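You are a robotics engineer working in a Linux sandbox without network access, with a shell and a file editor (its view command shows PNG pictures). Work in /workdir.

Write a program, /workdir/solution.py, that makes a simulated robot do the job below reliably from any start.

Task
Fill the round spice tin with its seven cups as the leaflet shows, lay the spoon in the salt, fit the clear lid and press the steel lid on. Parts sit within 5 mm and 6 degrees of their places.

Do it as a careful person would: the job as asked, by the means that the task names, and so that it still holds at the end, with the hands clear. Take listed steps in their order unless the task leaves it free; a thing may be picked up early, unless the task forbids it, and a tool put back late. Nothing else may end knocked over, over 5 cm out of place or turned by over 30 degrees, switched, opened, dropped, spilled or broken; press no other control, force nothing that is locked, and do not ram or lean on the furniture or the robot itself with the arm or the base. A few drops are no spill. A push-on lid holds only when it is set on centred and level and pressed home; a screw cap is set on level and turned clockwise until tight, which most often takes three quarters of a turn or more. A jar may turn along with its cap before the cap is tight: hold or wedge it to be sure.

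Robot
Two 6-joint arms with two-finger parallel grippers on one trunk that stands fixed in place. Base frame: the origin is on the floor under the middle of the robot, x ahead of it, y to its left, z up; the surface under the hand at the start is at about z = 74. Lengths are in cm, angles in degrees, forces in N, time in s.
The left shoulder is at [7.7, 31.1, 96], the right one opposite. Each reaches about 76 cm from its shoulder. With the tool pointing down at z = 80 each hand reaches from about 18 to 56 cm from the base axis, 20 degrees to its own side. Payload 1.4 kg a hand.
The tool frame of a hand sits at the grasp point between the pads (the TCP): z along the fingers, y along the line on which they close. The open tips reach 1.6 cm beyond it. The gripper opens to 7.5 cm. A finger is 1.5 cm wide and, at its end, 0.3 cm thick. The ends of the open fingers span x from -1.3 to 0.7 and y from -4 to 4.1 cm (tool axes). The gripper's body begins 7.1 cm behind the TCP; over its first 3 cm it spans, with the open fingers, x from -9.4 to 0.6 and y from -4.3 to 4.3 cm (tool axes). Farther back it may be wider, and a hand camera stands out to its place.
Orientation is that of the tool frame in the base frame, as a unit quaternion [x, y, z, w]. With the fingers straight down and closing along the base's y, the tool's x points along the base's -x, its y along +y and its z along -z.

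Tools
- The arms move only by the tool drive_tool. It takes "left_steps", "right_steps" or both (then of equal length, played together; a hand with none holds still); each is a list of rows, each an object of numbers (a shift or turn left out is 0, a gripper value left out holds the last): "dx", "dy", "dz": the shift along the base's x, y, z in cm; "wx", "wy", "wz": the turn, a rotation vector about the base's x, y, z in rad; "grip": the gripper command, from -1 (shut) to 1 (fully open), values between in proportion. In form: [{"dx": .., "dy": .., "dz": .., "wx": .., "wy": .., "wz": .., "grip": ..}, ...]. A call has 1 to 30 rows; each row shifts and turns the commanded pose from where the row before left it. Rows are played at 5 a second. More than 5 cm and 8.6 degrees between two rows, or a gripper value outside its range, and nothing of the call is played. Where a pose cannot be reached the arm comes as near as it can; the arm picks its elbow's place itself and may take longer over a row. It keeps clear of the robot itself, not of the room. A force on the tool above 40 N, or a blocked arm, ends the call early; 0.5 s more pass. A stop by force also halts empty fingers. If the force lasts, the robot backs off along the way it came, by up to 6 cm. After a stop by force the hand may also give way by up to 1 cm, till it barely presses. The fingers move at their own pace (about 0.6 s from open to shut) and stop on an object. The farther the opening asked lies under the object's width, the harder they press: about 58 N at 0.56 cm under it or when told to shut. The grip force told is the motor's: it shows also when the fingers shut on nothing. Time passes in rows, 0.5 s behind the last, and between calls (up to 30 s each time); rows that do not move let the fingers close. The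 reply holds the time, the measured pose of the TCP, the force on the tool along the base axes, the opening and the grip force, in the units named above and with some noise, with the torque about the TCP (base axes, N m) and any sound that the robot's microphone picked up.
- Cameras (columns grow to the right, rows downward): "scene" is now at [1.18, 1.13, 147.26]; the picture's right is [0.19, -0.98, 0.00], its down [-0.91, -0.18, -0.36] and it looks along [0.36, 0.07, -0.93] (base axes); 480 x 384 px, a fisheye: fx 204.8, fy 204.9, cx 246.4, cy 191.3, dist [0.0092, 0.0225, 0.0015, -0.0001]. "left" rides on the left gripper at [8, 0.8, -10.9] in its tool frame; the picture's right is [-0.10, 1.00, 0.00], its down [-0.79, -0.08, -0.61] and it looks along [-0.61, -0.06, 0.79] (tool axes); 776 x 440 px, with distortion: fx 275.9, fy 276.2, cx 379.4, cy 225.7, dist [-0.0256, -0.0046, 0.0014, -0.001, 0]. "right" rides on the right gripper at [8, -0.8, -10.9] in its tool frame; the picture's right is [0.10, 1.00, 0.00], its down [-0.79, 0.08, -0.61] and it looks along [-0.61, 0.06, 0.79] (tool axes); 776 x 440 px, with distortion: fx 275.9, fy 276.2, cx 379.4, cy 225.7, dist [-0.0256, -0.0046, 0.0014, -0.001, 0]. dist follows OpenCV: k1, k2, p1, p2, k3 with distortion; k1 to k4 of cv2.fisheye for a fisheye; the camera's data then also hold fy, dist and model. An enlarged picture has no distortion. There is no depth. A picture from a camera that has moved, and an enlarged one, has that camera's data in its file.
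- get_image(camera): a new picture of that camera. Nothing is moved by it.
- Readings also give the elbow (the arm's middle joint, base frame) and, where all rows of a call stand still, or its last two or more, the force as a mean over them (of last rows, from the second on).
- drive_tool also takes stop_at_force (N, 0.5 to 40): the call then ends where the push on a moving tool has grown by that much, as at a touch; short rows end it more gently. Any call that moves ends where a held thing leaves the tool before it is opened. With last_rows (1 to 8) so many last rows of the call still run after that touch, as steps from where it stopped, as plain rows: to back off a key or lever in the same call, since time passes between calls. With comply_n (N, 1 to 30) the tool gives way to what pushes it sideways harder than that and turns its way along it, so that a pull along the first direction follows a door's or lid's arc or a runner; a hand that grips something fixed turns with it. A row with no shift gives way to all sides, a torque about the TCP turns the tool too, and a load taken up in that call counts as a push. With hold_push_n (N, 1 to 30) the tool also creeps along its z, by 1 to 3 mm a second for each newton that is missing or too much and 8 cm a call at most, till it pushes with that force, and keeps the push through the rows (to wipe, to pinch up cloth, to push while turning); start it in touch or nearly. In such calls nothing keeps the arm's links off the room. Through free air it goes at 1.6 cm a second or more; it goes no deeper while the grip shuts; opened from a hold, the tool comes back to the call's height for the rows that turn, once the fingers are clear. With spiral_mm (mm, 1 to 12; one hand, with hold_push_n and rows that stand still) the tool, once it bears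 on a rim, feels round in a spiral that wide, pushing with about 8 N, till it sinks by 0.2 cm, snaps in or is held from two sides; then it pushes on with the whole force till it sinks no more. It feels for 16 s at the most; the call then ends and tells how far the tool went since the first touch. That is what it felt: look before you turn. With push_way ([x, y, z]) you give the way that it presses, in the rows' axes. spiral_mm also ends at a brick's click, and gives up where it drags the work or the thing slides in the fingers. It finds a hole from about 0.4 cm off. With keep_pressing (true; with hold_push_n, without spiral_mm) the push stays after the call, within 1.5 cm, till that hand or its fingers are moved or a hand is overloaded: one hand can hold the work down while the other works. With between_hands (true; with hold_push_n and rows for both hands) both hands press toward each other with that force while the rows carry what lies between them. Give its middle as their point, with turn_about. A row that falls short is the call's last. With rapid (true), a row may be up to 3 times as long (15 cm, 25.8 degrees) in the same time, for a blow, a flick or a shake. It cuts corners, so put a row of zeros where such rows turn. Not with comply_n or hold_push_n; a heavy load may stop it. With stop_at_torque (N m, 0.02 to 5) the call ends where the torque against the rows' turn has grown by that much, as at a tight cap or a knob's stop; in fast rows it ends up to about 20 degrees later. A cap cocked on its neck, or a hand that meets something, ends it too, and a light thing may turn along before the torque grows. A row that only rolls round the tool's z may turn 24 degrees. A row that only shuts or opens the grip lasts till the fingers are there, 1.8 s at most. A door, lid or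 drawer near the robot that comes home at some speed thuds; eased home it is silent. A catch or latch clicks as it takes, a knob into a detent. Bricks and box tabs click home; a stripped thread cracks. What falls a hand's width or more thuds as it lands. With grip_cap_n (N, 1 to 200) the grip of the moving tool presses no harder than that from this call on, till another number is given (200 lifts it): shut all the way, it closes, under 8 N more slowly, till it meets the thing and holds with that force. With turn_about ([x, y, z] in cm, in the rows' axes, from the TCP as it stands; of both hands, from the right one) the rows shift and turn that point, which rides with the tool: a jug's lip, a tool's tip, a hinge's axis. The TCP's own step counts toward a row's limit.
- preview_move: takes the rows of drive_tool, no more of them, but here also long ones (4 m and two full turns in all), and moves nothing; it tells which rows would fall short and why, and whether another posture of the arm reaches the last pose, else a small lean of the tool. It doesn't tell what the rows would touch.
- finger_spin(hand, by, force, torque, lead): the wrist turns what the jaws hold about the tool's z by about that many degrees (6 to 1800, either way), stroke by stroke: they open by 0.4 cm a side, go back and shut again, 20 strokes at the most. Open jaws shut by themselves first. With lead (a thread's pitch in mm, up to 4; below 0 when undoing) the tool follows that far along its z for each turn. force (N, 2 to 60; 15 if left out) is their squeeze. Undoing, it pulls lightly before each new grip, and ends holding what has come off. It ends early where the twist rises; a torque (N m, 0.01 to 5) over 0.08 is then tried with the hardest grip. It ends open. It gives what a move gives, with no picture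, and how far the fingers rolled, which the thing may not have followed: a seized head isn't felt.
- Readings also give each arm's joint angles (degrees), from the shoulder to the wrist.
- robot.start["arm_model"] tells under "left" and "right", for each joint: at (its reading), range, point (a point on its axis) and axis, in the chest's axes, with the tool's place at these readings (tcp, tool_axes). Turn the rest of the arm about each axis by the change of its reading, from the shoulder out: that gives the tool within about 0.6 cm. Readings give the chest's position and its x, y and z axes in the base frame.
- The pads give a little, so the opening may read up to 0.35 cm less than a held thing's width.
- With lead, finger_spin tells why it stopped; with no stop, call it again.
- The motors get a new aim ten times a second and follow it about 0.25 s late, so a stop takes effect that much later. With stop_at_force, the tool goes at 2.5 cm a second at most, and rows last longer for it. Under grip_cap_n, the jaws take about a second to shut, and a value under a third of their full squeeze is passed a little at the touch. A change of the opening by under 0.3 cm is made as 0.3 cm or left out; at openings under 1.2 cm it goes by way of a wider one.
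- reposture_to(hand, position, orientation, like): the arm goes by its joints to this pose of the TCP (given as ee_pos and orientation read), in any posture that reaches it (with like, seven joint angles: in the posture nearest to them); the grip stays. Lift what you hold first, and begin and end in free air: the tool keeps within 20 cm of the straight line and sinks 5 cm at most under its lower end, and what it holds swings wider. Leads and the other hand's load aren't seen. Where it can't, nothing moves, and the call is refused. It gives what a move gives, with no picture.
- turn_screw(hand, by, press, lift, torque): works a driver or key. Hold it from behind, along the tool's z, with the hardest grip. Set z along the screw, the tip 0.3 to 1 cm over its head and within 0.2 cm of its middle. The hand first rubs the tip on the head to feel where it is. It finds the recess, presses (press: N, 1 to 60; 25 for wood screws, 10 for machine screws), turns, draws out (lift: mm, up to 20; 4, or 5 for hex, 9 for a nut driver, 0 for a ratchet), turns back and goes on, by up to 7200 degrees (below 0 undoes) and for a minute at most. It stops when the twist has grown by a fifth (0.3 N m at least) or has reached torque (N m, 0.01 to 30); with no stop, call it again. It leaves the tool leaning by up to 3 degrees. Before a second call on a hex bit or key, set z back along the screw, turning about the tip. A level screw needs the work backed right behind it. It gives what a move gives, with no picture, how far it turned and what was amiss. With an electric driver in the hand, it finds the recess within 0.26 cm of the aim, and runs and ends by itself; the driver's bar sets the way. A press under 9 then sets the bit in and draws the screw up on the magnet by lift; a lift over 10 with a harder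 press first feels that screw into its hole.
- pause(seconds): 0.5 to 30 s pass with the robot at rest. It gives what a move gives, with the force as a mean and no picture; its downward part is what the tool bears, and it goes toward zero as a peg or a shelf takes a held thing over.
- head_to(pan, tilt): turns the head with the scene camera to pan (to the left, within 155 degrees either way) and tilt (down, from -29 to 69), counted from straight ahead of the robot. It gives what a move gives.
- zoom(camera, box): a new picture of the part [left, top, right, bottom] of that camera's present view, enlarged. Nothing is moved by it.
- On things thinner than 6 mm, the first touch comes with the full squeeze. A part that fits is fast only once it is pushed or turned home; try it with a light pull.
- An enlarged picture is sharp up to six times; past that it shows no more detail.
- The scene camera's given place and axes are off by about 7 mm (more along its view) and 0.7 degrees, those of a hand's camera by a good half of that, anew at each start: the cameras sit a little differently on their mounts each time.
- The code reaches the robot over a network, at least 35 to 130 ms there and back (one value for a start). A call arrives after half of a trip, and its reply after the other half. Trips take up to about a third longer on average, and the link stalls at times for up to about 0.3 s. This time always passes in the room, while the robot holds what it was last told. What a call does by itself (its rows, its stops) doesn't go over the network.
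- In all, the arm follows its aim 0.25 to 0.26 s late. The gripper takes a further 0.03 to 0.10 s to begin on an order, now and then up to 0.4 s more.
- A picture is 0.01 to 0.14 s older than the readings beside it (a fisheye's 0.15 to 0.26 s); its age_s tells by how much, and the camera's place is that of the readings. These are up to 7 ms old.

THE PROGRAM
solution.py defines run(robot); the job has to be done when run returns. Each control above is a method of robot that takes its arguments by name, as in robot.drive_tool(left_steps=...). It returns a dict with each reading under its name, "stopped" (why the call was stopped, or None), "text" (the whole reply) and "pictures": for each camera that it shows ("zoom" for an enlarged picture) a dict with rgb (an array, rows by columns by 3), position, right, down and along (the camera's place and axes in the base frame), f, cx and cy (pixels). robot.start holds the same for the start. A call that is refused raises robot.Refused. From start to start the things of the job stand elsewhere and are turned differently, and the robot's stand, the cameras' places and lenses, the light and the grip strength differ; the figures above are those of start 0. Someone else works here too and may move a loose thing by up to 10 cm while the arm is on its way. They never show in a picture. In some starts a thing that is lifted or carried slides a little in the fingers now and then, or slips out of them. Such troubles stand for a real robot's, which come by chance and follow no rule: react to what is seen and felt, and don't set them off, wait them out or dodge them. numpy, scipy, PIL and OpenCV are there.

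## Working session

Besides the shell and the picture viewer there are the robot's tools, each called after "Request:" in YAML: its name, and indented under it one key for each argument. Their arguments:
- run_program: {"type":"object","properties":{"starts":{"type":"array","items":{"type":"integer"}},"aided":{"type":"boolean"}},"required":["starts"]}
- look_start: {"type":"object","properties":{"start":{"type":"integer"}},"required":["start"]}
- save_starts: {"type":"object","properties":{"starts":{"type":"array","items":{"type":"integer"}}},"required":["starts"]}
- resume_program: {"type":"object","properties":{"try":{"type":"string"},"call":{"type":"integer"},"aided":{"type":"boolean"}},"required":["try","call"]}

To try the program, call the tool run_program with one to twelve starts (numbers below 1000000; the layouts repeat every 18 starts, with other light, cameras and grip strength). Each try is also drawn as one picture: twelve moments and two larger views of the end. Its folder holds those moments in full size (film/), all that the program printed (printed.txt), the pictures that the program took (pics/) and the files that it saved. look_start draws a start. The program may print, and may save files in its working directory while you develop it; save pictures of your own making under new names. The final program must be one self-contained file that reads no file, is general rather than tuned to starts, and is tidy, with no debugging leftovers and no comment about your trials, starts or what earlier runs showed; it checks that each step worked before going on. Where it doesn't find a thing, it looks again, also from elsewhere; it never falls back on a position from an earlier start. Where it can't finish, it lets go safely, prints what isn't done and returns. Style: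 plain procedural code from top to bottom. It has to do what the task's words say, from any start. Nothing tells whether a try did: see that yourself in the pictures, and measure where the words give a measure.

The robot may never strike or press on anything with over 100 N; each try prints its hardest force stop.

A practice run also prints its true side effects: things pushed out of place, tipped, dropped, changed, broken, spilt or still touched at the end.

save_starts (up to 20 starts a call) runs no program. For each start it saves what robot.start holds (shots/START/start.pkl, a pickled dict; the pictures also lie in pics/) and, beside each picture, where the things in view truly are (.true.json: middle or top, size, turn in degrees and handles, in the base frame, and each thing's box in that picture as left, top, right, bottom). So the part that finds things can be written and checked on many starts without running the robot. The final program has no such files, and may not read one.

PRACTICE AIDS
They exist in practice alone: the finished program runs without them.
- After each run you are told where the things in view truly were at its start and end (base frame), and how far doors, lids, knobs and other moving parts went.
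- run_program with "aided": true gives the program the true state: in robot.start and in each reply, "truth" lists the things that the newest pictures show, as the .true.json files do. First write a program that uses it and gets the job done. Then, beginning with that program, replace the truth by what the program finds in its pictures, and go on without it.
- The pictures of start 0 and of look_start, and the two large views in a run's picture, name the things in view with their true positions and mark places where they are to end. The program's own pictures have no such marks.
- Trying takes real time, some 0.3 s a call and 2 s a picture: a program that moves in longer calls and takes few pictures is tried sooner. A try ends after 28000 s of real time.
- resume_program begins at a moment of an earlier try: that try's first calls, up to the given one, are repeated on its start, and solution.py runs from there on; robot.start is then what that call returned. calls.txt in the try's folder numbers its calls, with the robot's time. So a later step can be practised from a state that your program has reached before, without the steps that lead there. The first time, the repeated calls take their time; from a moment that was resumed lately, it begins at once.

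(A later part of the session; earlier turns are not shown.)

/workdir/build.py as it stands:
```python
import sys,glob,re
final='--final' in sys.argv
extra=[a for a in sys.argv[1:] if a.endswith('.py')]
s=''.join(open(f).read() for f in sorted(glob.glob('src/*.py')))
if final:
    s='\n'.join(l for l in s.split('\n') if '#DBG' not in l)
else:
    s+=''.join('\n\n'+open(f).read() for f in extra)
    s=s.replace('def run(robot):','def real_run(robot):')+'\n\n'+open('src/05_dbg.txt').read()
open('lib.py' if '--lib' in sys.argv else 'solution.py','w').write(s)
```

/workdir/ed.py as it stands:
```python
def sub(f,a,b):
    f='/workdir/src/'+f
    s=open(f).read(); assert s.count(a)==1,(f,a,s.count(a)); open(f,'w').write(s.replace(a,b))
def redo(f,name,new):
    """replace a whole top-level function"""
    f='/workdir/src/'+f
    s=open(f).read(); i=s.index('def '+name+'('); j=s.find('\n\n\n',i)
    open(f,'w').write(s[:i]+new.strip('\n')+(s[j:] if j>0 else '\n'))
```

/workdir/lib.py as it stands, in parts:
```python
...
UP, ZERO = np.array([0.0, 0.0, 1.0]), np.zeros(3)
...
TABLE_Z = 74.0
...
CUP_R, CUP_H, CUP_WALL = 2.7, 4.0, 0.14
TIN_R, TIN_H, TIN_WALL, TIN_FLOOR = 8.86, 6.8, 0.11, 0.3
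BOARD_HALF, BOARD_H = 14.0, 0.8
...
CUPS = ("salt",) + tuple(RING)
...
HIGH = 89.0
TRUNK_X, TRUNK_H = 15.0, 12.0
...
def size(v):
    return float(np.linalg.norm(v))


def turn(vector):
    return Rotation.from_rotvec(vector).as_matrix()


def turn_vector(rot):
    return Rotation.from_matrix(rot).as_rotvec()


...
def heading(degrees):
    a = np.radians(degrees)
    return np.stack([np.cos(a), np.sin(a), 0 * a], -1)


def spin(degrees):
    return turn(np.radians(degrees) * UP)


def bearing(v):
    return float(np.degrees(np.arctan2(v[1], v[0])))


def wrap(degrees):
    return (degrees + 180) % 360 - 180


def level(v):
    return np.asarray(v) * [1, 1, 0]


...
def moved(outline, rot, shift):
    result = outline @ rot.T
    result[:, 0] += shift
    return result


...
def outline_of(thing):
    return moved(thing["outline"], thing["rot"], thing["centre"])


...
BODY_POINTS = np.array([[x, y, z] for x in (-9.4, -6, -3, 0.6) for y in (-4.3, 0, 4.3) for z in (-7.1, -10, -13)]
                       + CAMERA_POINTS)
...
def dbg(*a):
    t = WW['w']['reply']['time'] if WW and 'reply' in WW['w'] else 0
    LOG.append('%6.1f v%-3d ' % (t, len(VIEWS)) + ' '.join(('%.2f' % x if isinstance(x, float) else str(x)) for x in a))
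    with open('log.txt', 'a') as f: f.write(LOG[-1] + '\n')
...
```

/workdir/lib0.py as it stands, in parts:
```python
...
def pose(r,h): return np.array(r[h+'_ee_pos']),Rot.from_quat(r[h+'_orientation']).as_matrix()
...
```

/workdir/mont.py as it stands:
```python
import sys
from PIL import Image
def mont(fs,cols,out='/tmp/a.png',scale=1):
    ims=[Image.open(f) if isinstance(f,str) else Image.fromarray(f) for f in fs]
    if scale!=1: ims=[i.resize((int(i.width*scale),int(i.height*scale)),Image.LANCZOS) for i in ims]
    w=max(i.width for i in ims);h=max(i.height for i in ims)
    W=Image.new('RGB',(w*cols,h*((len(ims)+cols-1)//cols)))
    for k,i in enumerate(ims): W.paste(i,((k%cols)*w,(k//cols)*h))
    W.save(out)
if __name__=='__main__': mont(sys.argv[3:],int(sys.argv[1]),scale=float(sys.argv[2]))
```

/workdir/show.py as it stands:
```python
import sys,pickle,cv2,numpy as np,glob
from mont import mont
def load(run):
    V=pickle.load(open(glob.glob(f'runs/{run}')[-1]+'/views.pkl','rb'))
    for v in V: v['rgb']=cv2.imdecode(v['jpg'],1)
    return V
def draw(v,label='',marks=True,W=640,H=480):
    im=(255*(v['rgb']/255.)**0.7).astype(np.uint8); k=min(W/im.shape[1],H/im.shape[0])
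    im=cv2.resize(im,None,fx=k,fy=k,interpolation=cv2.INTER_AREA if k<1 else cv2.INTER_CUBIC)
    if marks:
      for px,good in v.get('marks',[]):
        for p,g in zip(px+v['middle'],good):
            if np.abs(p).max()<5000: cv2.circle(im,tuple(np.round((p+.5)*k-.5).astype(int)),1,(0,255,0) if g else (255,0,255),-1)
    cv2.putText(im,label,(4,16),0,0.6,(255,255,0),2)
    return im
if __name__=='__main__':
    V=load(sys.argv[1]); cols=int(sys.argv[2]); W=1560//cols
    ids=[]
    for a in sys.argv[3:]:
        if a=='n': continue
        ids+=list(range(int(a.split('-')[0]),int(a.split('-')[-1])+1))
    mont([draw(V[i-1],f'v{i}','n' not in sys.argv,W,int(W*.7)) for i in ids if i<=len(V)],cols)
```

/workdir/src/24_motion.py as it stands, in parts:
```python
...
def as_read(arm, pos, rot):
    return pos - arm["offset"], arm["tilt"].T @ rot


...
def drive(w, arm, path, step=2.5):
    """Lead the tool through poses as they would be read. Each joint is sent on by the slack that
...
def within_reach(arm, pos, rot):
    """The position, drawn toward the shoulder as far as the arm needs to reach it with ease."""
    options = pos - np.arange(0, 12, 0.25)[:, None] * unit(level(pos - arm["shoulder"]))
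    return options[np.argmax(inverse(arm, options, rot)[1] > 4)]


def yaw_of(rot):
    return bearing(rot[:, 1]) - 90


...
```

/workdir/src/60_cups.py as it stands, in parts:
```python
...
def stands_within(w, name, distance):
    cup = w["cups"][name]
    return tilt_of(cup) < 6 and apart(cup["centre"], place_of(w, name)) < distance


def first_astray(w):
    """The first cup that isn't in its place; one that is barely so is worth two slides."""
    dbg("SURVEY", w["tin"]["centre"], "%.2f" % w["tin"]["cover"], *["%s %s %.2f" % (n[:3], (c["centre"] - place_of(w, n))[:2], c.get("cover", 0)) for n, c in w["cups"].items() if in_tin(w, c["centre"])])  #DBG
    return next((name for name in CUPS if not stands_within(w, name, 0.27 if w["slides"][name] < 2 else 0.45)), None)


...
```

```bash
cd /workdir; cat > /tmp/s.py <<'E'
import glob,re,numpy as np
for f in sorted(glob.glob('runs/03[0-9]*/log.txt')+glob.glob('runs/0[45][0-9]*/log.txt')):
    L=open(f).read().split('\n')
    idx=[i for i,l in enumerate(L) if '====' in l]+[len(L)]
    for a,b in zip(idx,idx[1:]):
        if ' w 4.0 ' not in L[a]: continue
        m=re.findall(r'\[([^]]*)\]',L[a]); end=np.array(m[2].split(),float); st=np.array(m[1].split(),float)
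        T=[np.array(re.search(r'truth \[([^]]*)\]',l).group(1).split(),float) for l in L[a:b] if 'truth [' in l]
        name=L[a].split('====')[1].split()[0][:3]
        after=[l for l in L[a:b] if 'SURVEY [' in l]
        aft=re.search(name+r' \[([^]]*)\]',after[0]) if after else None
        d=lambda p:np.linalg.norm((p-end)[:2])
        print(f[5:-8],name,L[a].split('====')[1].split()[2:5:2],'before %.2f'%d(st),'after %.2f'%(np.linalg.norm(np.array(aft.group(1).split(),float)) if aft else -1), 'truth last moves', [float(np.linalg.norm((T[-k]-T[-k-1])[:2]).round(2)) for k in (2,1)] if len(T)>3 else '')
E
python3 /tmp/s.py
```

```text
030_start59 chi ['right', '25'] before 0.29 after 0.09 truth last moves 
030_start63 chi ['right', '35'] before 0.27 after 0.11 truth last moves 
030_start67 fen ['right', '35'] before 0.36 after 0.04 truth last moves 
034_start72 sal ['right', '15'] before 0.28 after 0.19 truth last moves 
034_start72 fen ['right', '10'] before 0.43 after 0.08 truth last moves 
034_start76 fen ['left', '10'] before 0.48 after 0.04 truth last moves 
034_start82 fen ['right', '25'] before 0.62 after 0.16 truth last moves 
034_start83 cum ['left', '35'] before 0.29 after 0.17 truth last moves 
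034_start87 fen ['right', '30'] before 0.39 after 0.27 truth last moves 
034_start87 fen ['right', '35'] before 0.28 after 0.19 truth last moves 
038_start1062 fen ['right', '15'] before 0.34 after 0.19 truth last moves 
038_start1170 fen ['right', '15'] before 0.28 after 0.02 truth last moves 
038_start90003 fen ['right', '30'] before 0.45 after 0.03 truth last moves 
038_start90012 fen ['right', '10'] before 0.33 after 0.12 truth last moves 
038_start90013 sal ['right', '20'] before 0.28 after 0.23 truth last moves 
038_start90014 fen ['right', '10'] before 0.28 after 0.25 truth last moves 
038_start90015 fen ['right', '30'] before 0.35 after 0.49 truth last moves 
038_start90015 fen ['right', '30'] before 0.48 after 0.23 truth last moves 
038_start90015 chi ['right', '30'] before 0.27 after 0.20 truth last moves 
038_start90017 chi ['right', '25'] before 0.34 after 0.09 truth last moves 
038_start90017 fen ['right', '10'] before 0.28 after 0.09 truth last moves 
040_start90023 tur ['right', '25'] before 0.28 after 0.04 truth last moves 
040_start90023 sal ['right', '15'] before 0.38 after 0.16 truth last moves 
040_start90023 tur ['right', '35'] before 0.30 after 0.17 truth last moves 
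040_start90026 fen ['left', '10'] before 0.30 after 0.01 truth last moves 
046_start90031 chi ['right', '30'] before 0.30 after 0.39 truth last moves 
046_start90031 chi ['right', '30'] before 0.38 after 0.93 truth last moves 
046_start90031 fen ['right', '15'] before 0.48 after 0.19 truth last moves 
046_start90031 cum ['right', '35'] before 0.28 after 0.15 truth last moves 
046_start90032 fen ['right', '10'] before 0.35 after 0.08 truth last moves 
046_start90033 fen ['right', '30'] before 0.43 after 0.20 truth last moves 
046_start90033 mus ['right', '10'] before 0.34 after 0.07 truth last moves 
046_start90035 tur ['right', '30'] before 0.31 after 0.21 truth last moves 
046_start90036 sal ['right', '15'] before 0.37 after 0.14 truth last moves 
046_start90036 fen ['right', '15'] before 0.42 after 0.07 truth last moves 
046_start90037 fen ['right', '10'] before 0.27 after 0.13 truth last moves 
046_start90038 fen ['left', '20'] before 0.32 after 0.12 truth last moves 
046_start90040 fen ['left', '10'] before 0.42 after 0.05 truth last moves 
046_start90041 fen ['right', '35'] before 0.29 after 0.26 truth last moves 
046_start90041 fen ['right', '15'] before 0.27 after 0.25 truth last moves 
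047_start90037 fen ['right', '10'] before 0.27 after 0.07 truth last moves 
047_start90043 fen ['right', '10'] before 0.28 after 0.19 truth last moves 
047_start90043 cum ['right', '30'] before 0.28 after 0.14 truth last moves 
047_start90049 chi ['right', '35'] before 0.27 after 0.32 truth last moves 
047_start90049 chi ['right', '35'] before 0.32 after 0.21 truth last moves 
047_start90055 fen ['right', '25'] before 0.32 after 0.02 truth last moves 
047_start90059 fen ['right', '30'] before 0.28 after 0.08 truth last moves 
052_start90052 sal ['right', '15'] before 0.30 after 0.15 truth last moves 
058_start90061 chi ['right', '35'] before 0.31 after 0.08 truth last moves [0.1, 0.0]
058_start90061 mus ['right', '15'] before 0.28 after 0.19 truth last moves [0.1, 0.0]
059_start90061 cor ['right', '10'] before 0.28 after 0.70 truth last moves [0.3, 0.4]
059_start90061 cor ['right', '10'] before 0.70 after 0.42 truth last moves [0.51, 0.0]
```

```bash
cd /workdir; python3 - <<'E'
from ed import *
sub('60_cups.py','''    """The first cup that isn't in its place; one that is barely so is worth two slides."""''','''    """The first cup that isn't in its place. The more often one was slid, the less closely it must stand."""''')
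sub('60_cups.py','''    return next((name for name in CUPS if not stands_within(w, name, 0.27 if w["slides"][name] < 2 else 0.45)), None)''','''    limits = {name: min(0.28 + 0.04 * count, 0.45) for name, count in w["slides"].items()}
    return next((name for name in CUPS if not stands_within(w, name, limits[name])), None)''')
E
python3 build.py
```

```text
(no output)
```

Request:
run_program:
  starts: [90069,90070,90071,90072,90074,90075,90076,90077,90078,90079,90080,90081]

```text
start 90069: the program ran to its end; ended at 921 s after 688 calls; force stops 0; side effects: none; picture: runs/060_start90069/film.png
truly, at the start (base frame, cm): round spice tin middle [50.5, -8.3, 77.4], turned -94.0 degrees; salt cup middle [46.1, 10.5, 76.8], turned 111.0 degrees; turmeric cup middle [44.2, 24.3, 76.8], turned -60.0 degrees; chilli cup middle [59.0, 30.5, 76.8], turned -90.0 degrees; fennel cup middle [59.0, 12.5, 76.8], turned -90.0 degrees; mustard cup middle [38.3, 33.8, 76.8], turned 51.0 degrees; coriander cup middle [50.6, 34.2, 76.8], turned 77.0 degrees; cumin cup middle [67.2, 21.3, 76.0], turned 179.0 degrees; little spice spoon middle [35.6, 11.6, 74.8], turned -64.0 degrees; clear inner lid middle [50.3, -55.6, 75.5], turned -148.0 degrees; spice tin lid middle [56.3, -30.8, 76.1], turned 88.0 degrees; grey drying mat middle [51.2, -39.2, 74.2], turned -92.0 degrees; square beech board middle [50.0, 21.5, 74.4], turned -90.0 degrees
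truly, at the end (base frame, cm): round spice tin middle [50.5, -8.3, 77.4], turned -94.0 degrees; salt cup middle [50.5, -8.4, 76.3], turned 85.0 degrees; turmeric cup middle [56.3, -8.3, 76.3], turned -76.0 degrees; chilli cup middle [53.6, -3.3, 76.3], turned -115.0 degrees; fennel cup middle [47.9, -3.2, 76.3], turned -45.0 degrees; mustard cup middle [38.3, 33.8, 76.8], turned 51.0 degrees; coriander cup middle [45.3, 41.1, 76.7], turned -23.0 degrees; cumin cup middle [53.3, -13.1, 76.3], turned -91.0 degrees; little spice spoon middle [35.6, 11.6, 74.8], turned -64.0 degrees; clear inner lid middle [50.3, -55.6, 75.5], turned -148.0 degrees; spice tin lid middle [56.3, -30.8, 76.1], turned 88.0 degrees
A move was cut short: stopped in row 4 (left hand): the held thing left the tool; the commanded pose is now the measured one
A move was cut short: stopped in row 5 (left hand): the held thing left the tool; the commanded pose is now the measured one
Not done: the cups in the tin, the spoon in the salt, the clear lid fitted, the steel lid pressed on

start 90070: the program ran to its end; ended at 988 s after 768 calls; force stops 0; side effects: none; picture: runs/060_start90070/film.png
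truly, at the start (base frame, cm): round spice tin middle [43.5, -2.0, 77.4], turned -90.0 degrees; salt cup middle [40.0, 17.5, 76.8], turned -90.0 degrees; turmeric cup middle [31.0, 26.5, 76.8], turned -90.0 degrees; chilli cup middle [58.2, 33.4, 76.0], turned -98.0 degrees; fennel cup middle [49.0, 17.5, 76.8], turned -90.0 degrees; mustard cup middle [52.0, 42.1, 76.5], turned 122.0 degrees; coriander cup middle [41.5, 25.6, 76.8], turned 87.0 degrees; cumin cup middle [56.7, 24.4, 76.0], turned -158.0 degrees; little spice spoon middle [34.1, 14.2, 75.2], turned 76.0 degrees; clear inner lid middle [34.2, -47.6, 75.5], turned 66.0 degrees; spice tin lid middle [44.5, -24.3, 76.1], turned 88.0 degrees; square beech board middle [40.0, 26.5, 74.4], turned -90.0 degrees; grey drying mat middle [39.4, -32.6, 74.2], turned -92.0 degrees
truly, at the end (base frame, cm): round spice tin middle [43.5, -2.0, 77.4], turned -90.0 degrees; salt cup middle [43.6, -2.0, 76.3], turned -105.0 degrees; turmeric cup middle [49.2, -2.1, 76.3], turned -29.0 degrees; chilli cup middle [46.5, 3.0, 76.3], turned -54.0 degrees; fennel cup middle [40.6, 2.8, 76.3], turned -135.0 degrees; mustard cup middle [37.9, -2.0, 76.3], turned 105.0 degrees; coriander cup middle [40.7, -7.0, 76.3], turned -34.0 degrees; cumin cup middle [46.4, -7.1, 76.3], turned 130.0 degrees; little spice spoon middle [43.5, -1.9, 76.9], turned -90.0 degrees; clear inner lid middle [43.6, -2.0, 79.3], turned 132.0 degrees; spice tin lid middle [43.5, -2.0, 81.4], turned 84.0 degrees; grey drying mat middle [39.4, -32.6, 74.2], turned -92.0 degrees; square beech board middle [40.0, 26.5, 74.4], turned -90.0 degrees
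Done.

start 90071: the program ran to its end; ended at 1247 s after 963 calls; force stops 0; side effects: none; picture: runs/060_start90071/film.png
truly, at the start (base frame, cm): round spice tin middle [48.5, -17.0, 77.4], turned -90.0 degrees; salt cup middle [45.1, 5.3, 76.8], turned -92.0 degrees; turmeric cup middle [36.0, 19.9, 76.8], turned -125.0 degrees; chilli cup middle [62.3, 12.6, 76.0], turned -126.0 degrees; fennel cup middle [54.1, 5.1, 76.8], turned -92.0 degrees; mustard cup middle [38.8, 28.2, 76.8], turned -53.0 degrees; coriander cup middle [46.2, 15.5, 76.8], turned -70.0 degrees; cumin cup middle [54.3, 14.1, 76.8], turned -92.0 degrees; little spice spoon middle [31.3, 2.4, 75.2], turned -124.0 degrees; clear inner lid middle [43.5, -64.2, 75.5], turned 134.0 degrees; spice tin lid middle [46.0, -37.8, 76.1], turned 175.0 degrees; square beech board middle [45.3, 14.3, 74.4], turned -92.0 degrees; grey drying mat middle [47.7, -46.8, 74.2], turned -88.0 degrees
truly, at the end (base frame, cm): round spice tin middle [48.5, -17.0, 77.4], turned -90.0 degrees; salt cup middle [48.5, -17.0, 76.3], turned -112.0 degrees; turmeric cup middle [54.2, -17.0, 76.3], turned 161.0 degrees; fennel cup middle [45.7, -12.0, 76.3], turned -44.0 degrees; mustard cup middle [42.8, -17.0, 76.3], turned -136.0 degrees; coriander cup middle [45.6, -21.8, 76.3], turned -79.0 degrees; cumin cup middle [51.4, -22.0, 76.3], turned 148.0 degrees; little spice spoon middle [48.5, -16.9, 76.9], turned -91.0 degrees; spice tin lid middle [48.5, -17.0, 81.4], turned -160.0 degrees; grey drying mat middle [47.7, -46.8, 74.2], turned -88.0 degrees
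A move was cut short: stopped in row 3 (left hand): the held thing left the tool; the commanded pose is now the measured one
Done.

start 90072: the program ran to its end; ended at 1203 s after 989 calls; force stops 0; side effects: none; picture: runs/060_start90072/film.png
truly, at the start (base frame, cm): round spice tin middle [43.5, -12.0, 77.4], turned -90.0 degrees; salt cup middle [27.2, 22.9, 76.8], turned -97.0 degrees; turmeric cup middle [37.8, 16.3, 76.8], turned 177.0 degrees; chilli cup middle [59.4, 26.2, 76.0], turned -12.0 degrees; fennel cup middle [49.0, 7.5, 76.8], turned -90.0 degrees; mustard cup middle [27.6, 31.8, 76.5], turned 11.0 degrees; coriander cup middle [49.8, 27.8, 76.8], turned -106.0 degrees; cumin cup middle [51.0, 17.7, 76.8], turned 158.0 degrees; little spice spoon middle [27.7, 3.9, 75.2], turned 149.0 degrees; clear inner lid middle [34.7, -56.6, 75.5], turned 24.0 degrees; spice tin lid middle [46.3, -33.1, 76.1], turned 89.0 degrees; square beech board middle [40.0, 16.5, 74.4], turned -90.0 degrees; grey drying mat middle [41.5, -41.5, 74.2], turned -91.0 degrees; spice tin leaflet middle [72.5, -15.3, 87.3], turned -88.0 degrees
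truly, at the end (base frame, cm): round spice tin middle [43.5, -12.0, 77.4], turned -90.0 degrees; salt cup middle [43.6, -12.0, 76.3], turned -52.0 degrees; turmeric cup middle [49.2, -12.0, 76.3], turned 105.0 degrees; fennel cup middle [40.7, -6.9, 76.3], turned -9.0 degrees; mustard cup middle [37.8, -11.9, 76.3], turned -83.0 degrees; cumin cup middle [46.4, -16.9, 76.3], turned -61.0 degrees; little spice spoon middle [43.6, -11.8, 76.9], turned -90.0 degrees; spice tin lid middle [43.5, -12.0, 81.4], turned 24.0 degrees; grey drying mat middle [41.5, -41.5, 74.2], turned -91.0 degrees
Done.

start 90074: the program ran to its end; ended at 1145 s after 934 calls; force stops 0; side effects: none; picture: runs/060_start90074/film.png
truly, at the start (base frame, cm): round spice tin middle [53.5, -2.0, 77.4], turned -90.0 degrees; salt cup middle [50.0, 17.5, 76.8], turned -90.0 degrees; turmeric cup middle [41.0, 26.5, 76.8], turned -90.0 degrees; chilli cup middle [59.0, 35.5, 76.8], turned -90.0 degrees; fennel cup middle [59.0, 17.5, 76.8], turned -90.0 degrees; mustard cup middle [52.9, 43.2, 76.0], turned -12.0 degrees; coriander cup middle [41.3, 40.3, 76.8], turned -9.0 degrees; cumin cup middle [63.4, 27.3, 76.8], turned -18.0 degrees; little spice spoon middle [39.7, 12.3, 75.0], turned 157.0 degrees; clear inner lid middle [39.7, -49.3, 75.5], turned 8.0 degrees; spice tin lid middle [54.7, -24.9, 76.1], turned 91.0 degrees; square beech board middle [50.0, 26.5, 74.4], turned -90.0 degrees; grey drying mat middle [50.0, -33.4, 74.2], turned -89.0 degrees
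truly, at the end (base frame, cm): round spice tin middle [53.5, -2.0, 77.4], turned -90.0 degrees; salt cup middle [53.6, -2.2, 76.3], turned -111.0 degrees; turmeric cup middle [59.3, -2.1, 76.3], turned -143.0 degrees; chilli cup middle [56.7, 2.9, 76.3], turned -140.0 degrees; mustard cup middle [47.9, -2.0, 76.3], turned -29.0 degrees; coriander cup middle [50.6, -6.8, 76.3], turned -65.0 degrees; little spice spoon middle [53.6, -2.0, 76.9], turned -90.0 degrees; spice tin lid middle [53.5, -2.0, 81.4], turned 116.0 degrees
Done.

start 90075: the program ran to its end; ended at 1021 s after 833 calls; force stops 0; side effects: none; picture: runs/060_start90075/film.png
truly, at the start (base frame, cm): round spice tin middle [43.5, -2.0, 77.4], turned -90.0 degrees; salt cup middle [40.0, 17.5, 76.8], turned -90.0 degrees; turmeric cup middle [29.5, 27.7, 76.8], turned 2.0 degrees; chilli cup middle [58.4, 36.9, 76.0], turned -141.0 degrees; fennel cup middle [49.0, 17.5, 76.8], turned -90.0 degrees; mustard cup middle [37.0, 41.7, 76.5], turned 172.0 degrees; coriander cup middle [27.6, 42.9, 76.4], turned -69.0 degrees; cumin cup middle [58.4, 24.2, 76.0], turned 138.0 degrees; little spice spoon middle [34.4, 17.5, 75.2], turned -90.0 degrees; clear inner lid middle [37.0, -45.9, 75.5], turned 67.0 degrees; spice tin lid middle [42.9, -24.3, 76.1], turned 86.0 degrees; square beech board middle [40.0, 26.5, 74.4], turned -90.0 degrees; grey drying mat middle [37.6, -32.5, 74.2], turned -94.0 degrees
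truly, at the end (base frame, cm): round spice tin middle [43.5, -2.0, 77.4], turned -90.0 degrees; salt cup middle [43.5, -1.9, 76.3], turned -115.0 degrees; turmeric cup middle [49.1, -2.1, 76.3], turned -76.0 degrees; fennel cup middle [40.6, 2.9, 76.3], turned -135.0 degrees; mustard cup middle [37.6, -1.9, 76.3], turned 151.0 degrees; coriander cup middle [40.6, -6.9, 76.3], turned 85.0 degrees; cumin cup middle [46.3, -7.2, 76.3], turned 66.0 degrees; little spice spoon middle [43.5, -1.9, 76.9], turned -90.0 degrees; clear inner lid middle [43.6, -2.1, 79.3], turned 127.0 degrees; spice tin lid middle [43.5, -2.0, 81.4], turned 116.0 degrees; grey drying mat middle [37.6, -32.5, 74.2], turned -94.0 degrees; square beech board middle [40.0, 26.5, 74.4], turned -90.0 degrees
A move was cut short: stopped in row 3 (left hand): the held thing left the tool; the commanded pose is now the measured one
Done.

start 90076: the program ran to its end; ended at 1128 s after 878 calls; force stops 0; side effects: none; picture: runs/060_start90076/film.png
truly, at the start (base frame, cm): round spice tin middle [43.5, -7.0, 77.4], turned -90.0 degrees; salt cup middle [25.2, 21.7, 76.6], turned 74.0 degrees; turmeric cup middle [49.9, 37.2, 76.5], turned -21.0 degrees; chilli cup middle [56.2, 28.6, 76.4], turned -114.0 degrees; fennel cup middle [49.0, 12.5, 76.8], turned -90.0 degrees; mustard cup middle [30.2, 32.1, 76.8], turned -147.0 degrees; coriander cup middle [38.8, 21.2, 76.8], turned 44.0 degrees; cumin cup middle [57.4, 14.9, 76.0], turned -79.0 degrees; little spice spoon middle [30.2, 6.4, 75.0], turned -117.0 degrees; clear inner lid middle [30.8, -51.6, 75.5], turned 17.0 degrees; spice tin lid middle [44.8, -28.9, 76.1], turned 94.0 degrees; square beech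 board middle [40.0, 21.5, 74.4], turned -90.0 degrees; grey drying mat middle [40.7, -37.8, 74.2], turned -86.0 degrees
truly, at the end (base frame, cm): round spice tin middle [43.5, -7.0, 77.4], turned -90.0 degrees; salt cup middle [43.7, -7.1, 76.3], turned -36.0 degrees; turmeric cup middle [49.4, -7.2, 76.3], turned -52.0 degrees; chilli cup middle [46.4, -2.0, 76.3], turned -78.0 degrees; fennel cup middle [40.7, -2.1, 76.3], turned -131.0 degrees; mustard cup middle [37.8, -7.0, 76.3], turned 133.0 degrees; coriander cup middle [40.7, -11.9, 76.3], turned -24.0 degrees; cumin cup middle [46.6, -12.1, 76.3], turned -141.0 degrees; little spice spoon middle [43.6, -7.1, 76.9], turned -90.0 degrees; spice tin lid middle [43.5, -7.0, 81.4], turned 120.0 degrees; grey drying mat middle [40.7, -37.8, 74.2], turned -86.0 degrees
A move was cut short: stopped in row 1 (left hand): the held thing left the tool; the commanded pose is now the measured one
A move was cut short: stopped in row 14 (right hand): the held thing left the tool; the commanded pose is now the measured one
Done.

start 90077: the program ran to its end; ended at 1376 s after 1047 calls; force stops 0; side effects: none; picture: runs/060_start90077/film.png
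truly, at the start (base frame, cm): round spice tin middle [51.3, -13.2, 77.4], turned -85.0 degrees; salt cup middle [39.3, 0.8, 76.5], turned 168.0 degrees; turmeric cup middle [38.3, 19.4, 76.8], turned 0.0 degrees; chilli cup middle [65.0, 26.8, 76.6], turned -36.0 degrees; fennel cup middle [59.0, 7.5, 76.8], turned -90.0 degrees; mustard cup middle [39.8, 29.1, 76.8], turned 52.0 degrees; coriander cup middle [49.7, 20.9, 76.8], turned 39.0 degrees; cumin cup middle [66.2, 16.0, 76.4], turned 127.0 degrees; little spice spoon middle [50.5, 9.7, 75.2], turned -30.0 degrees; clear inner lid middle [52.4, -57.7, 75.5], turned -178.0 degrees; spice tin lid middle [57.1, -37.8, 76.1], turned 81.0 degrees; square beech board middle [50.0, 16.5, 74.4], turned -90.0 degrees
truly, at the end (base frame, cm): round spice tin middle [51.4, -13.2, 77.4], turned -85.0 degrees; salt cup middle [51.6, -13.2, 76.3], turned 143.0 degrees; turmeric cup middle [57.4, -13.3, 76.3], turned -71.0 degrees; chilli cup middle [54.4, -8.2, 76.3], turned -61.0 degrees; fennel cup middle [48.7, -8.1, 76.3], turned -57.0 degrees; mustard cup middle [45.8, -13.1, 76.3], turned 2.0 degrees; coriander cup middle [48.5, -18.0, 76.3], turned 53.0 degrees; little spice spoon middle [51.5, -13.3, 76.9], turned -91.0 degrees; clear inner lid middle [51.6, -13.2, 79.3], turned -128.0 degrees; spice tin lid middle [51.4, -13.2, 81.4], turned 111.0 degrees; grey drying mat middle [51.0, -45.4, 74.2], turned -99.0 degrees
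Done.

start 90078: the program ran to its end; ended at 1284 s after 977 calls; force stops 0; side effects: none; picture: runs/060_start90078/film.png
truly, at the start (base frame, cm): round spice tin middle [51.7, -24.2, 77.4], turned -88.0 degrees; salt cup middle [50.0, -2.5, 76.8], turned -90.0 degrees; turmeric cup middle [41.0, 6.5, 76.8], turned -90.0 degrees; chilli cup middle [68.3, 16.8, 76.0], turned -66.0 degrees; fennel cup middle [59.0, -2.5, 76.8], turned -90.0 degrees; mustard cup middle [58.5, 4.7, 76.8], turned -100.0 degrees; coriander cup middle [51.9, 12.9, 76.8], turned -103.0 degrees; cumin cup middle [68.9, 7.4, 76.0], turned 161.0 degrees; little spice spoon middle [44.4, -8.1, 74.7], turned -1.0 degrees; clear inner lid middle [50.5, -69.1, 75.5], turned 147.0 degrees; spice tin lid middle [56.0, -46.8, 76.1], turned 178.0 degrees
truly, at the end (base frame, cm): round spice tin middle [51.7, -24.2, 77.4], turned -88.0 degrees; salt cup middle [51.8, -24.1, 76.3], turned -116.0 degrees; turmeric cup middle [57.5, -24.3, 76.3], turned -145.0 degrees; fennel cup middle [49.0, -19.1, 76.3], turned -25.0 degrees; mustard cup middle [46.0, -24.2, 76.3], turned -144.0 degrees; coriander cup middle [48.8, -29.1, 76.3], turned -101.0 degrees; little spice spoon middle [51.8, -24.0, 76.9], turned -90.0 degrees; spice tin lid middle [51.7, -24.2, 81.4], turned -157.0 degrees
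Done.

start 90079: the program ran to its end; ended at 1268 s after 999 calls; force stops 0; side effects: none; picture: runs/060_start90079/film.png
truly, at the start (base frame, cm): round spice tin middle [50.5, -23.7, 77.4], turned -90.0 degrees; salt cup middle [49.9, -0.6, 76.8], turned -90.0 degrees; turmeric cup middle [38.6, 10.6, 76.8], turned -172.0 degrees; chilli cup middle [70.3, 12.7, 76.0], turned -151.0 degrees; fennel cup middle [63.2, 1.5, 76.8], turned -180.0 degrees; mustard cup middle [38.2, 21.0, 76.8], turned -169.0 degrees; coriander cup middle [50.4, 12.9, 76.8], turned -56.0 degrees; cumin cup middle [58.9, 8.4, 76.8], turned -90.0 degrees; little spice spoon middle [43.1, -4.7, 75.2], turned -128.0 degrees; clear inner lid middle [41.9, -71.8, 75.5], turned 173.0 degrees; spice tin lid middle [53.1, -49.2, 76.1], turned 21.0 degrees; square beech board middle [49.9, 8.4, 74.4], turned -90.0 degrees
truly, at the end (base frame, cm): round spice tin middle [50.6, -23.7, 77.4], turned -90.0 degrees; salt cup middle [50.8, -23.7, 76.3], turned -116.0 degrees; turmeric cup middle [56.5, -24.0, 76.3], turned 123.0 degrees; fennel cup middle [47.8, -18.7, 76.3], turned 89.0 degrees; mustard cup middle [44.9, -23.7, 76.3], turned 107.0 degrees; coriander cup middle [47.7, -28.7, 76.3], turned 25.0 degrees; cumin cup middle [53.5, -28.8, 76.3], turned 125.0 degrees; little spice spoon middle [50.9, -23.8, 76.9], turned -90.0 degrees; spice tin lid middle [50.6, -23.7, 81.4], turned 51.0 degrees; grey drying mat middle [52.5, -56.7, 74.2], turned -92.0 degrees
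A move was cut short: stopped in row 2 (right hand): the held thing left the tool; the commanded pose is now the measured one
Done.

start 90080: the program ran to its end; ended at 1074 s after 849 calls; force stops 0; side effects: none; picture: runs/060_start90080/film.png
truly, at the start (base frame, cm): round spice tin middle [42.0, -10.3, 77.4], turned -91.0 degrees; salt cup middle [40.0, 12.5, 76.8], turned -90.0 degrees; turmeric cup middle [28.5, 21.2, 76.8], turned 93.0 degrees; chilli cup middle [58.5, 21.7, 76.0], turned -122.0 degrees; fennel cup middle [49.0, 12.5, 76.8], turned -90.0 degrees; mustard cup middle [37.6, 22.9, 76.8], turned 61.0 degrees; coriander cup middle [46.5, 30.6, 76.8], turned -142.0 degrees; cumin cup middle [49.0, 21.5, 76.8], turned -90.0 degrees; little spice spoon middle [30.2, 11.2, 75.2], turned -76.0 degrees; clear inner lid middle [30.6, -53.3, 75.5], turned 88.0 degrees; spice tin lid middle [46.0, -32.2, 76.1], turned 92.0 degrees; grey drying mat middle [41.4, -40.9, 74.2], turned -88.0 degrees; square beech board middle [40.0, 21.5, 74.4], turned -90.0 degrees
truly, at the end (base frame, cm): round spice tin middle [42.0, -10.3, 77.4], turned -91.0 degrees; salt cup middle [42.1, -10.3, 76.3], turned -109.0 degrees; turmeric cup middle [47.6, -10.2, 76.3], turned 167.0 degrees; fennel cup middle [39.2, -5.3, 76.3], turned -131.0 degrees; mustard cup middle [36.2, -10.3, 76.3], turned 75.0 degrees; cumin cup middle [45.0, -15.4, 76.3], turned -145.0 degrees; little spice spoon middle [42.1, -10.4, 76.9], turned -89.0 degrees; spice tin lid middle [42.0, -10.3, 81.4], turned -148.0 degrees; grey drying mat middle [41.4, -40.9, 74.2], turned -88.0 degrees
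Done.

start 90081: the program ran to its end; ended at 1283 s after 992 calls; force stops 0; side effects: none; picture: runs/060_start90081/film.png
truly, at the start (base frame, cm): round spice tin middle [48.5, -7.0, 77.4], turned -90.0 degrees; salt cup middle [40.9, 6.8, 76.7], turned -108.0 degrees; turmeric cup middle [36.0, 21.5, 76.8], turned -90.0 degrees; chilli cup middle [54.2, 27.2, 76.8], turned -143.0 degrees; fennel cup middle [61.6, 14.0, 76.3], turned 88.0 degrees; mustard cup middle [33.2, 37.5, 76.4], turned -119.0 degrees; coriander cup middle [51.1, 37.5, 76.4], turned 55.0 degrees; cumin cup middle [64.9, 25.6, 76.0], turned -87.0 degrees; little spice spoon middle [31.0, 15.2, 74.9], turned 48.0 degrees; clear inner lid middle [40.9, -55.5, 75.5], turned -106.0 degrees; spice tin lid middle [43.2, -30.8, 76.1], turned -147.0 degrees; square beech board middle [45.0, 21.5, 74.4], turned -90.0 degrees; grey drying mat middle [44.9, -38.2, 74.2], turned -90.0 degrees
truly, at the end (base frame, cm): round spice tin middle [48.5, -7.0, 77.4], turned -90.0 degrees; salt cup middle [48.6, -6.9, 76.3], turned 152.0 degrees; turmeric cup middle [54.2, -7.0, 76.3], turned -164.0 degrees; chilli cup middle [51.6, -2.0, 76.3], turned -159.0 degrees; fennel cup middle [45.8, -2.0, 76.3], turned 127.0 degrees; mustard cup middle [42.9, -7.0, 76.3], turned -150.0 degrees; coriander cup middle [45.7, -11.9, 76.3], turned 7.0 degrees; cumin cup middle [51.4, -12.0, 76.3], turned -45.0 degrees; little spice spoon middle [48.6, -7.0, 76.9], turned -91.0 degrees; clear inner lid middle [48.6, -7.0, 79.3], turned -39.0 degrees; spice tin lid middle [48.5, -7.0, 81.4], turned -117.0 degrees; grey drying mat middle [44.9, -38.2, 74.2], turned -90.0 degrees
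Done.
```

```bash
cd /workdir; grep -n "====\|STOPPED\|FAILED" runs/060_start90069/log.txt | cut -c1-190; tail -42 runs/060_start90069/log.txt | grep -v "standing\|reach" | cut -c1-180
```

```text
5:  10.6 v1   ==== salt cup right pitch 30 yaw 0 w 5.4 [-0.7   0.    0.82] room 0.60 [46.5  10.88 78.8 ] 45 -> [50.87 -7.99 78.6 ] 25 TIN
22:  60.6 v6   ==== salt cup left pitch 35 yaw 0 w 5.4 [-0.07  0.    0.86] room 0.60 [50.43 18.22 78.8 ] -15 -> [50.87 -7.99 78.6 ] -40 TIN
107: 149.3 v22  ==== fennel cup left pitch 30 yaw 0 w 5.4 [0.   0.   0.82] room 0.60 [59.47 12.83 78.8 ] -20 -> [37.33 -1.09 78.  ] -45 STOP
153: 224.3 v29  ==== fennel cup right pitch 35 yaw 0 w 5.4 [-0.77  0.    0.86] room 0.60 [37.8  -1.24 78.  ] 30 -> [47.98 -3.02 78.6 ] 105 TIN
257: 328.6 v52  ==== chilli cup left pitch 25 yaw 0 w 5.4 [0.07 0.   0.78] room 0.60 [59.49 30.88 78.8 ] 0 -> [37.29 -1.1  78.  ] -45 STOP
286: 366.3 v57  STOPPED stopped in row 4 (left hand): the held thing left the tool; the commanded pose is now the measured one [-7.8, 0.3, -2.8]
294: 377.1 v58  ==== chilli cup left pitch 25 yaw 0 w 5.4 [0.07 0.   0.78] room 0.60 [59.75 29.25 78.8 ] 0 -> [37.35 -1.1  78.  ] -45 STOP
337: 444.2 v64  ==== chilli cup right pitch 35 yaw 0 w 5.4 [-0.07  0.    0.86] room 0.38 [37.64 -0.77 78.  ] 30 -> [53.81 -3.03 78.6 ] 45 TIN
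418: 524.5 v80  ==== turmeric cup left pitch 40 yaw 0 w 5.4 [-0.83  0.    0.91] room 0.22 [44.59 24.65 78.8 ] -10 -> [56.54 -8.   78.6 ] -30 TIN
502: 612.3 v95  ==== cumin cup left pitch 40 yaw 0 w 5.4 [-0.48  0.    0.91] room 0.60 [67.74 21.64 78.  ] -10 -> [37.29 -9.09 78.  ] -35 STOP
547: 685.7 v100 ==== cumin cup right pitch 0 yaw 0 w 5.4 [-0.25  0.    0.7 ] room 0.21 [37.73 -9.09 78.  ] 5 -> [ 53.68 -12.98  78.6 ] 115 TIN
641: 778.9 v119 ==== coriander cup left pitch 15 yaw 0 w 5.4 [-0.13  0.    0.73] room 0.60 [51.05 34.66 78.8 ] 5 -> [37.27 -9.1  78.  ] -15 STOP
669: 819.7 v123 STOPPED stopped in row 5 (left hand): the held thing left the tool; the commanded pose is now the measured one [-8.0, -0.2, -0.8]
680: 829.7 v124 ==== coriander cup left pitch 60 yaw 0 w 5.4 [-0.33  0.    1.15] room -0.26 [78.56 36.89 78.  ] 5 -> [50.38 12.35 78.8 ] -20 STOP
689: 858.5 v126 SURVEY FAILED
697: 858.5 v127 ==== coriander cup right pitch 5 yaw 0 w 5.4 [0.02 0.   0.7 ] room 0.34 [ 25.89 -33.96  78.4 ] -59 -> [ 47.84 -12.8   78.6 ] 50 TIN
707: 883.9 v129 ==== coriander cup right pitch 5 yaw 0 w 5.4 [0.02 0.   0.7 ] room 0.32 [ 25.88 -35.4   78.4 ] -51 -> [ 47.93 -12.98  78.6 ] 50 TIN
716: 904.2 v131 SURVEY FAILED
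723: 904.2 v132 SURVEY FAILED
730: 904.2 v133 SURVEY FAILED
 858.5 v127 cups [0.17 0.15 0.09 0.1  0.12 0.64 0.05] [4 5 1 2 3 8 0] [0.59 0.77 0.96 0.96 1.   0.43 0.77] [0.13 0.07 0.04]
 858.5 v127 SURVEY [50.73 -7.82 80.8 ] 0.80 sal [-0.02 -0.11] 0.59 fen [0.24 0.13] 0.84 chi [0.25 0.01] 0.96 tur [ 0.07 -0.05] 0.91 cum [-0.07  0.1 ] 0.97
 858.5 v127 ==== coriander cup right pitch 5 yaw 0 w 5.4 [0.02 0.   0.7 ] room 0.34 [ 25.89 -33.96  78.4 ] -59 -> [ 47.84 -12.8   78.6 ] 50 TIN
 876.5 v128 NOT SEEN 0.38 [ 1.37 -3.05 -3.89] 22.90
 883.9 v128 gap 7.50 7.50 0.10 [-0.3, 1.6, -0.9]
 883.9 v129 cups [0.15 0.16 0.08 0.1  0.12 0.55 0.04] [4 5 1 2 3 8 0] [0.61 0.75 0.96 0.96 1.   0.52 0.76] [0.15 0.08 0.02]
 883.9 v129 SURVEY [50.82 -7.97 80.8 ] 0.80 sal [-0.03 -0.12] 0.59 fen [0.22 0.12] 0.83 chi [ 0.24 -0.  ] 0.96 tur [ 0.07 -0.07] 0.92 cum [-0.07  0.08] 1.00
 883.9 v129 ==== coriander cup right pitch 5 yaw 0 w 5.4 [0.02 0.   0.7 ] room 0.32 [ 25.88 -35.4   78.4 ] -51 -> [ 47.93 -12.98  78.6 ] 50 TIN
 896.9 v130 NOT SEEN 0.27 [-3.63 -2.    0.95] 14.33
 904.2 v130 gap 7.50 7.50 0.10 [-0.3, 0.2, -0.9]
 904.2 v131 cups [0.15 0.14 0.1  0.11 0.1  0.72 0.05] [4 5 1 2 3 7 0] [0.61 0.78 0.96 0.96 1.   0.68 0.77] [0.07 0.08 0.03]
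 904.2 v131 SURVEY FAILED
 904.2 v132 cups [0.16 0.15 0.1  0.11 0.1  0.7  0.05] [4 5 1 2 3 6 0] [0.63 0.77 0.95 0.96 1.   0.71 0.8 ] [0.07 0.08 0.02]
 904.2 v132 SURVEY FAILED
 904.2 v133 cups [0.15 0.14 0.09 0.1  0.09 0.73 0.05] [4 5 1 2 3 7 0] [0.6  0.75 0.97 0.97 1.   0.59 0.75] [0.07 0.07 0.02]
 904.2 v133 SURVEY FAILED
 904.2 v133 END mem 421 cpu 115.73
```

```bash
cd /workdir; sed -n 641,672p runs/060_start90069/log.txt | grep -v reach | cut -c1-140; python3 show.py 060_start90069 2 123 124 125 133
```

```text
 778.9 v119 ==== coriander cup left pitch 15 yaw 0 w 5.4 [-0.13  0.    0.73] room 0.60 [51.05 34.66 78.8 ] 5 -> [37.27 -9.1  78.  ] -15 STOP
 792.9 v120    fix [0.   0.24 0.04] [ 1.31 -0.03 -0.  ] cover 1.00
 794.9 v120 gap 7.50 7.44 0.00 [0.1, 0.0, 0.8]
 794.9 v120 go 0 [0.04 0.1  0.  ] 0.12
 796.1 v120   creep [0.12 0.15 0.2 ] [-1.7 -0.7 -1.1]
 797.4 v120   creep [-0.    0.01  0.11] [-0.4 -1.5  1.8]
 798.6 v120   creep [0.01 0.02 0.22] [0.5 0.6 1.7]
 798.6 v121    fix [ 0.04 -0.02  0.01] [-0.02  0.13 -0.  ] cover 1.00
 798.6 v121 stage 3.50 0.12 est [51.11 34.6  82.1 ]
 798.6 v121 go 0 [-0.06  0.06  0.  ] 0.09
 800.2 v121   creep [0.02 0.06 0.32] [3.9 1.  0.9]
 801.2 v121   creep [-0.04 -0.08  0.1 ] [0.6 0.3 0.2]
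 801.2 v122    fix [-0.03 -0.14 -0.01] [-0.08 -0.07  0.  ] cover 1.00
 801.2 v122 stage 1.60 0.10 est [51.11 34.59 80.28]
 802.8 v122   creep [ 0.31 -0.02  0.55] [-1.4 -0.4  0.6]
 803.8 v122   creep [0.12 0.   0.21] [-1.4 -0.3  0.9]
 804.9 v122   creep [-0.   -0.02  0.31] [ 4.7  0.  -0.2]
 808.5 v122 gap 0 5.19 16.40 [1.8, -0.7, -0.4]
 809.6 v122   creep [0.17 0.22 0.3 ] [-5.3  1.  -1.2]
 811.1 v122   creep [-0.05 -0.1  -0.2 ] [-0.7  0.  -0.6]
 812.2 v122   creep [0.11 0.14 0.15] [-5.3 -0.1 -0.2]
 814.4 v122   creep [ 0.19 -0.18 -0.24] [-8.6 -2.  -0.6]
 816.1 v122   creep [-0.11 -0.05 -0.33] [-7.  -1.2 -1. ]
 817.7 v122   creep [-0.13  0.2  -0.46] [ 2.8  1.2 -3. ]
 817.7 v123    held [-0.16  0.02 -0.23] [-0.25 -0.26 -0.  ] cover 0.98 5.19
 819.7 v123 STOPPED stopped in row 5 (left hand): the held thing left the tool; the commanded pose is now the measured one [-8.0, -0.2, -0.8
 819.7 v123 ground [14.23 41.49 10.92] time: 819.7|left_ee_pos: [50.72, 32.15, 88.86]|left_orientation: [-0.037, 0.99, -0.002, 0.133]|left_f
 822.2 v123 gap 7.40 7.44 0.20 [-0.2, 1.0, -0.2]
 829.7 v123 gap 7.50 7.44 0.10 [0.3, 0.6, 0.1]
```

View /tmp/a.png

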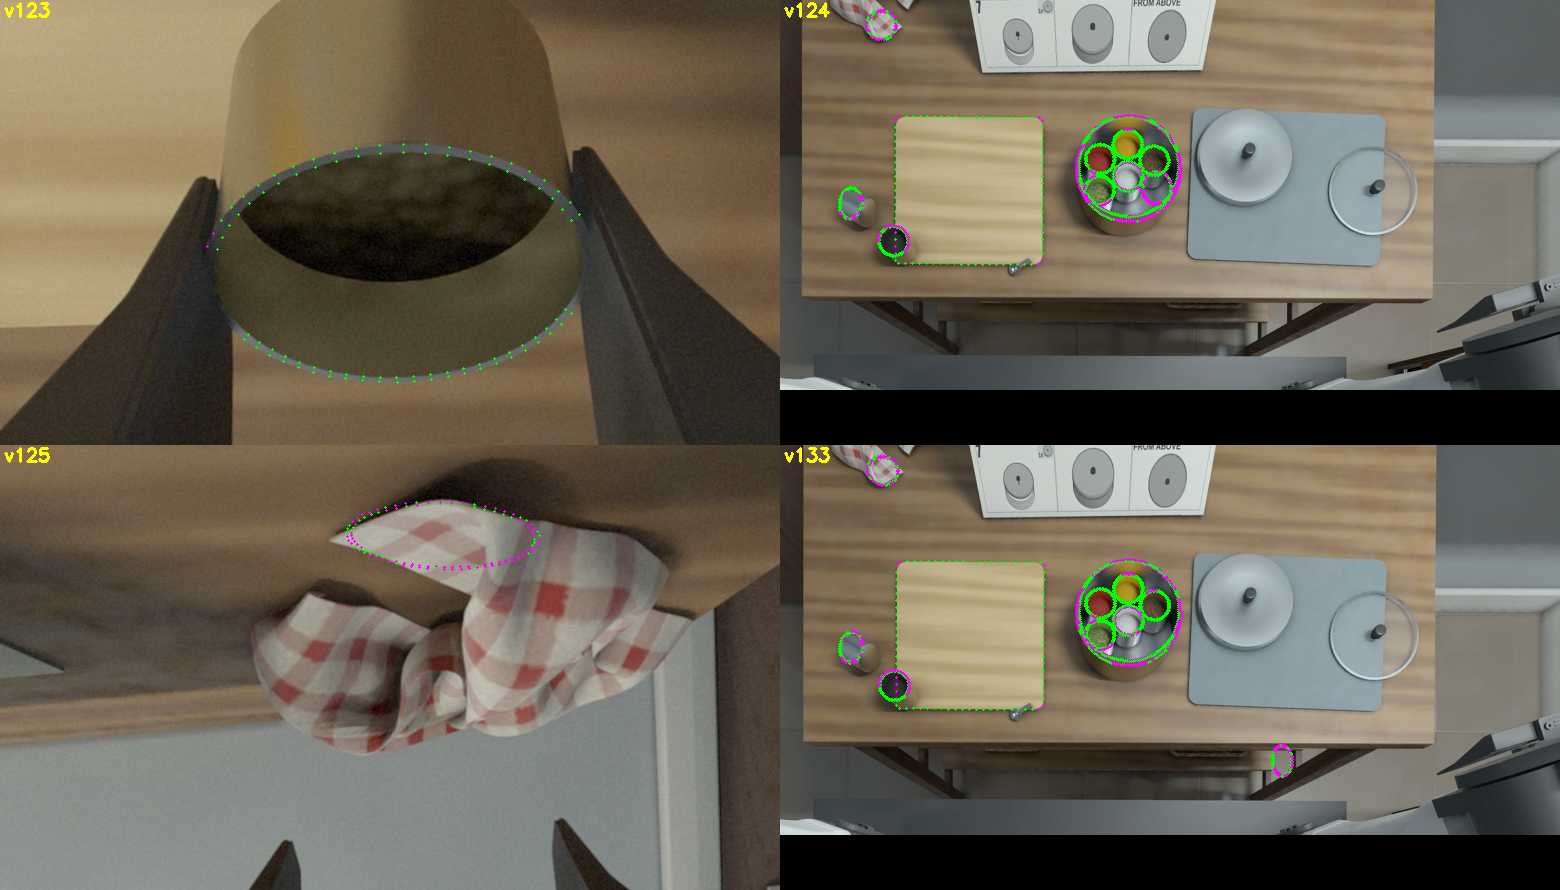

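```bash
cd /workdir; rm -rf old/src_v15; cp -r src old/src_v15; python3 - <<'E'
from ed import *
redo('24_motion.py','travel','''
def clear_height(w, arm, pos, rot):
    """How high the tool must be to pass over the cups, the trunk and the tin, even if that has been moved.
    A load is carried no higher, so that it falls less far if it slips."""
    if not arm["loaded"]:
        return HIGH
    points = np.r_[outline_of(arm["hold"])[:, 0] @ rot.T - CUP_H * UP, BODY_POINTS @ rot.T]
    from_tin = np.linalg.norm(level(pos + points - w["tin"]["centre"]), axis=1)
    tops = np.interp(from_tin, (TIN_R + 10, TIN_R + 14), (TIN_H, BOARD_H + CUP_H))
    tops[pos[0] + points[:, 0] < TRUNK_X + 2] = TRUNK_H
    return TABLE_Z + 2.2 + (tops - points[:, 2]).max() - arm["offset"][2]


def travel(w, arm, pos, rot):
    """Rise clear of everything, swing round the shoulder and come down to a pose."""
    pos, rot = as_read(arm, pos, rot)
    ends, leans = [], []
    for p, r in ((arm["pos"], arm["rot"]), (pos, rot)):
        out = level(p - arm["shoulder"])
        ends.append([bearing(out), size(out), max(p[2], clear_height(w, arm, p, r)), wrap(yaw_of(r) - bearing(out))])
        leans.append(spin(-yaw_of(r)) @ r)
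    first, change, lean = np.array(ends[0]), np.diff(ends, axis=0)[0], turn_vector(leans[1] @ leans[0].T)
    count = int(max(abs(change[0]) / 3, abs(change[1]) / 2.3, abs(change[0] + change[3]) / 6.5, size(lean) / 0.1)) + 1
    path = []
    for part in np.linspace(0, 1, count + 1):
        way, out, z, yaw = first + part * change
        p, r = level(arm["shoulder"]) + out * heading(way), spin(way + yaw) @ turn(part * lean) @ leans[0]
        path.append((within_reach(arm, p + max(z, clear_height(w, arm, p, r)) * UP, r), r))
    done = drive(w, arm, path + [(within_reach(arm, pos, rot), rot)], step=3.0)  #DBG
    if arm["loaded"]: dbg("CARRY", np.array([p[2] for p, _ in path[::max(len(path) // 5, 1)]]), "end err", arm["pos"] - within_reach(arm, pos, rot), "off", arm["offset"])  #DBG
    return done  #DBG
    return drive(w, arm, path + [(within_reach(arm, pos, rot), rot)], step=3.0)
''')
E
python3 build.py; cat > /tmp/z.py <<'E'
import glob,re,numpy as np
zs=[]
for f in sorted(glob.glob('runs/060*/log.txt')+glob.glob('runs/046*/log.txt')):
    L=open(f).read().split('\n')
    for i,l in enumerate(L):
        m=re.search(r'FELT (\S+)',l)
        if m: zs.append(float(m.group(1)))
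print(np.round(np.percentile(zs,[0,10,50,90,100]),2))
zs=[]
for f in sorted(glob.glob('runs/060*/log.txt')+glob.glob('runs/046*/log.txt')):
    for l in open(f):
        m=re.search(r'fix \[([^]]*)\]',l)
        if m: zs.append(float(m.group(1).split()[2]))
print(np.round(np.percentile(zs,[0,0.1,1,10,50,90,99,99.9,100]),2))
E
python3 /tmp/z.py
```

```text
[-0.25 -0.11  0.04  0.21  0.31]
[-1.4  -1.16 -0.5  -0.11 -0.01  0.09  0.55  0.97  1.27]
```

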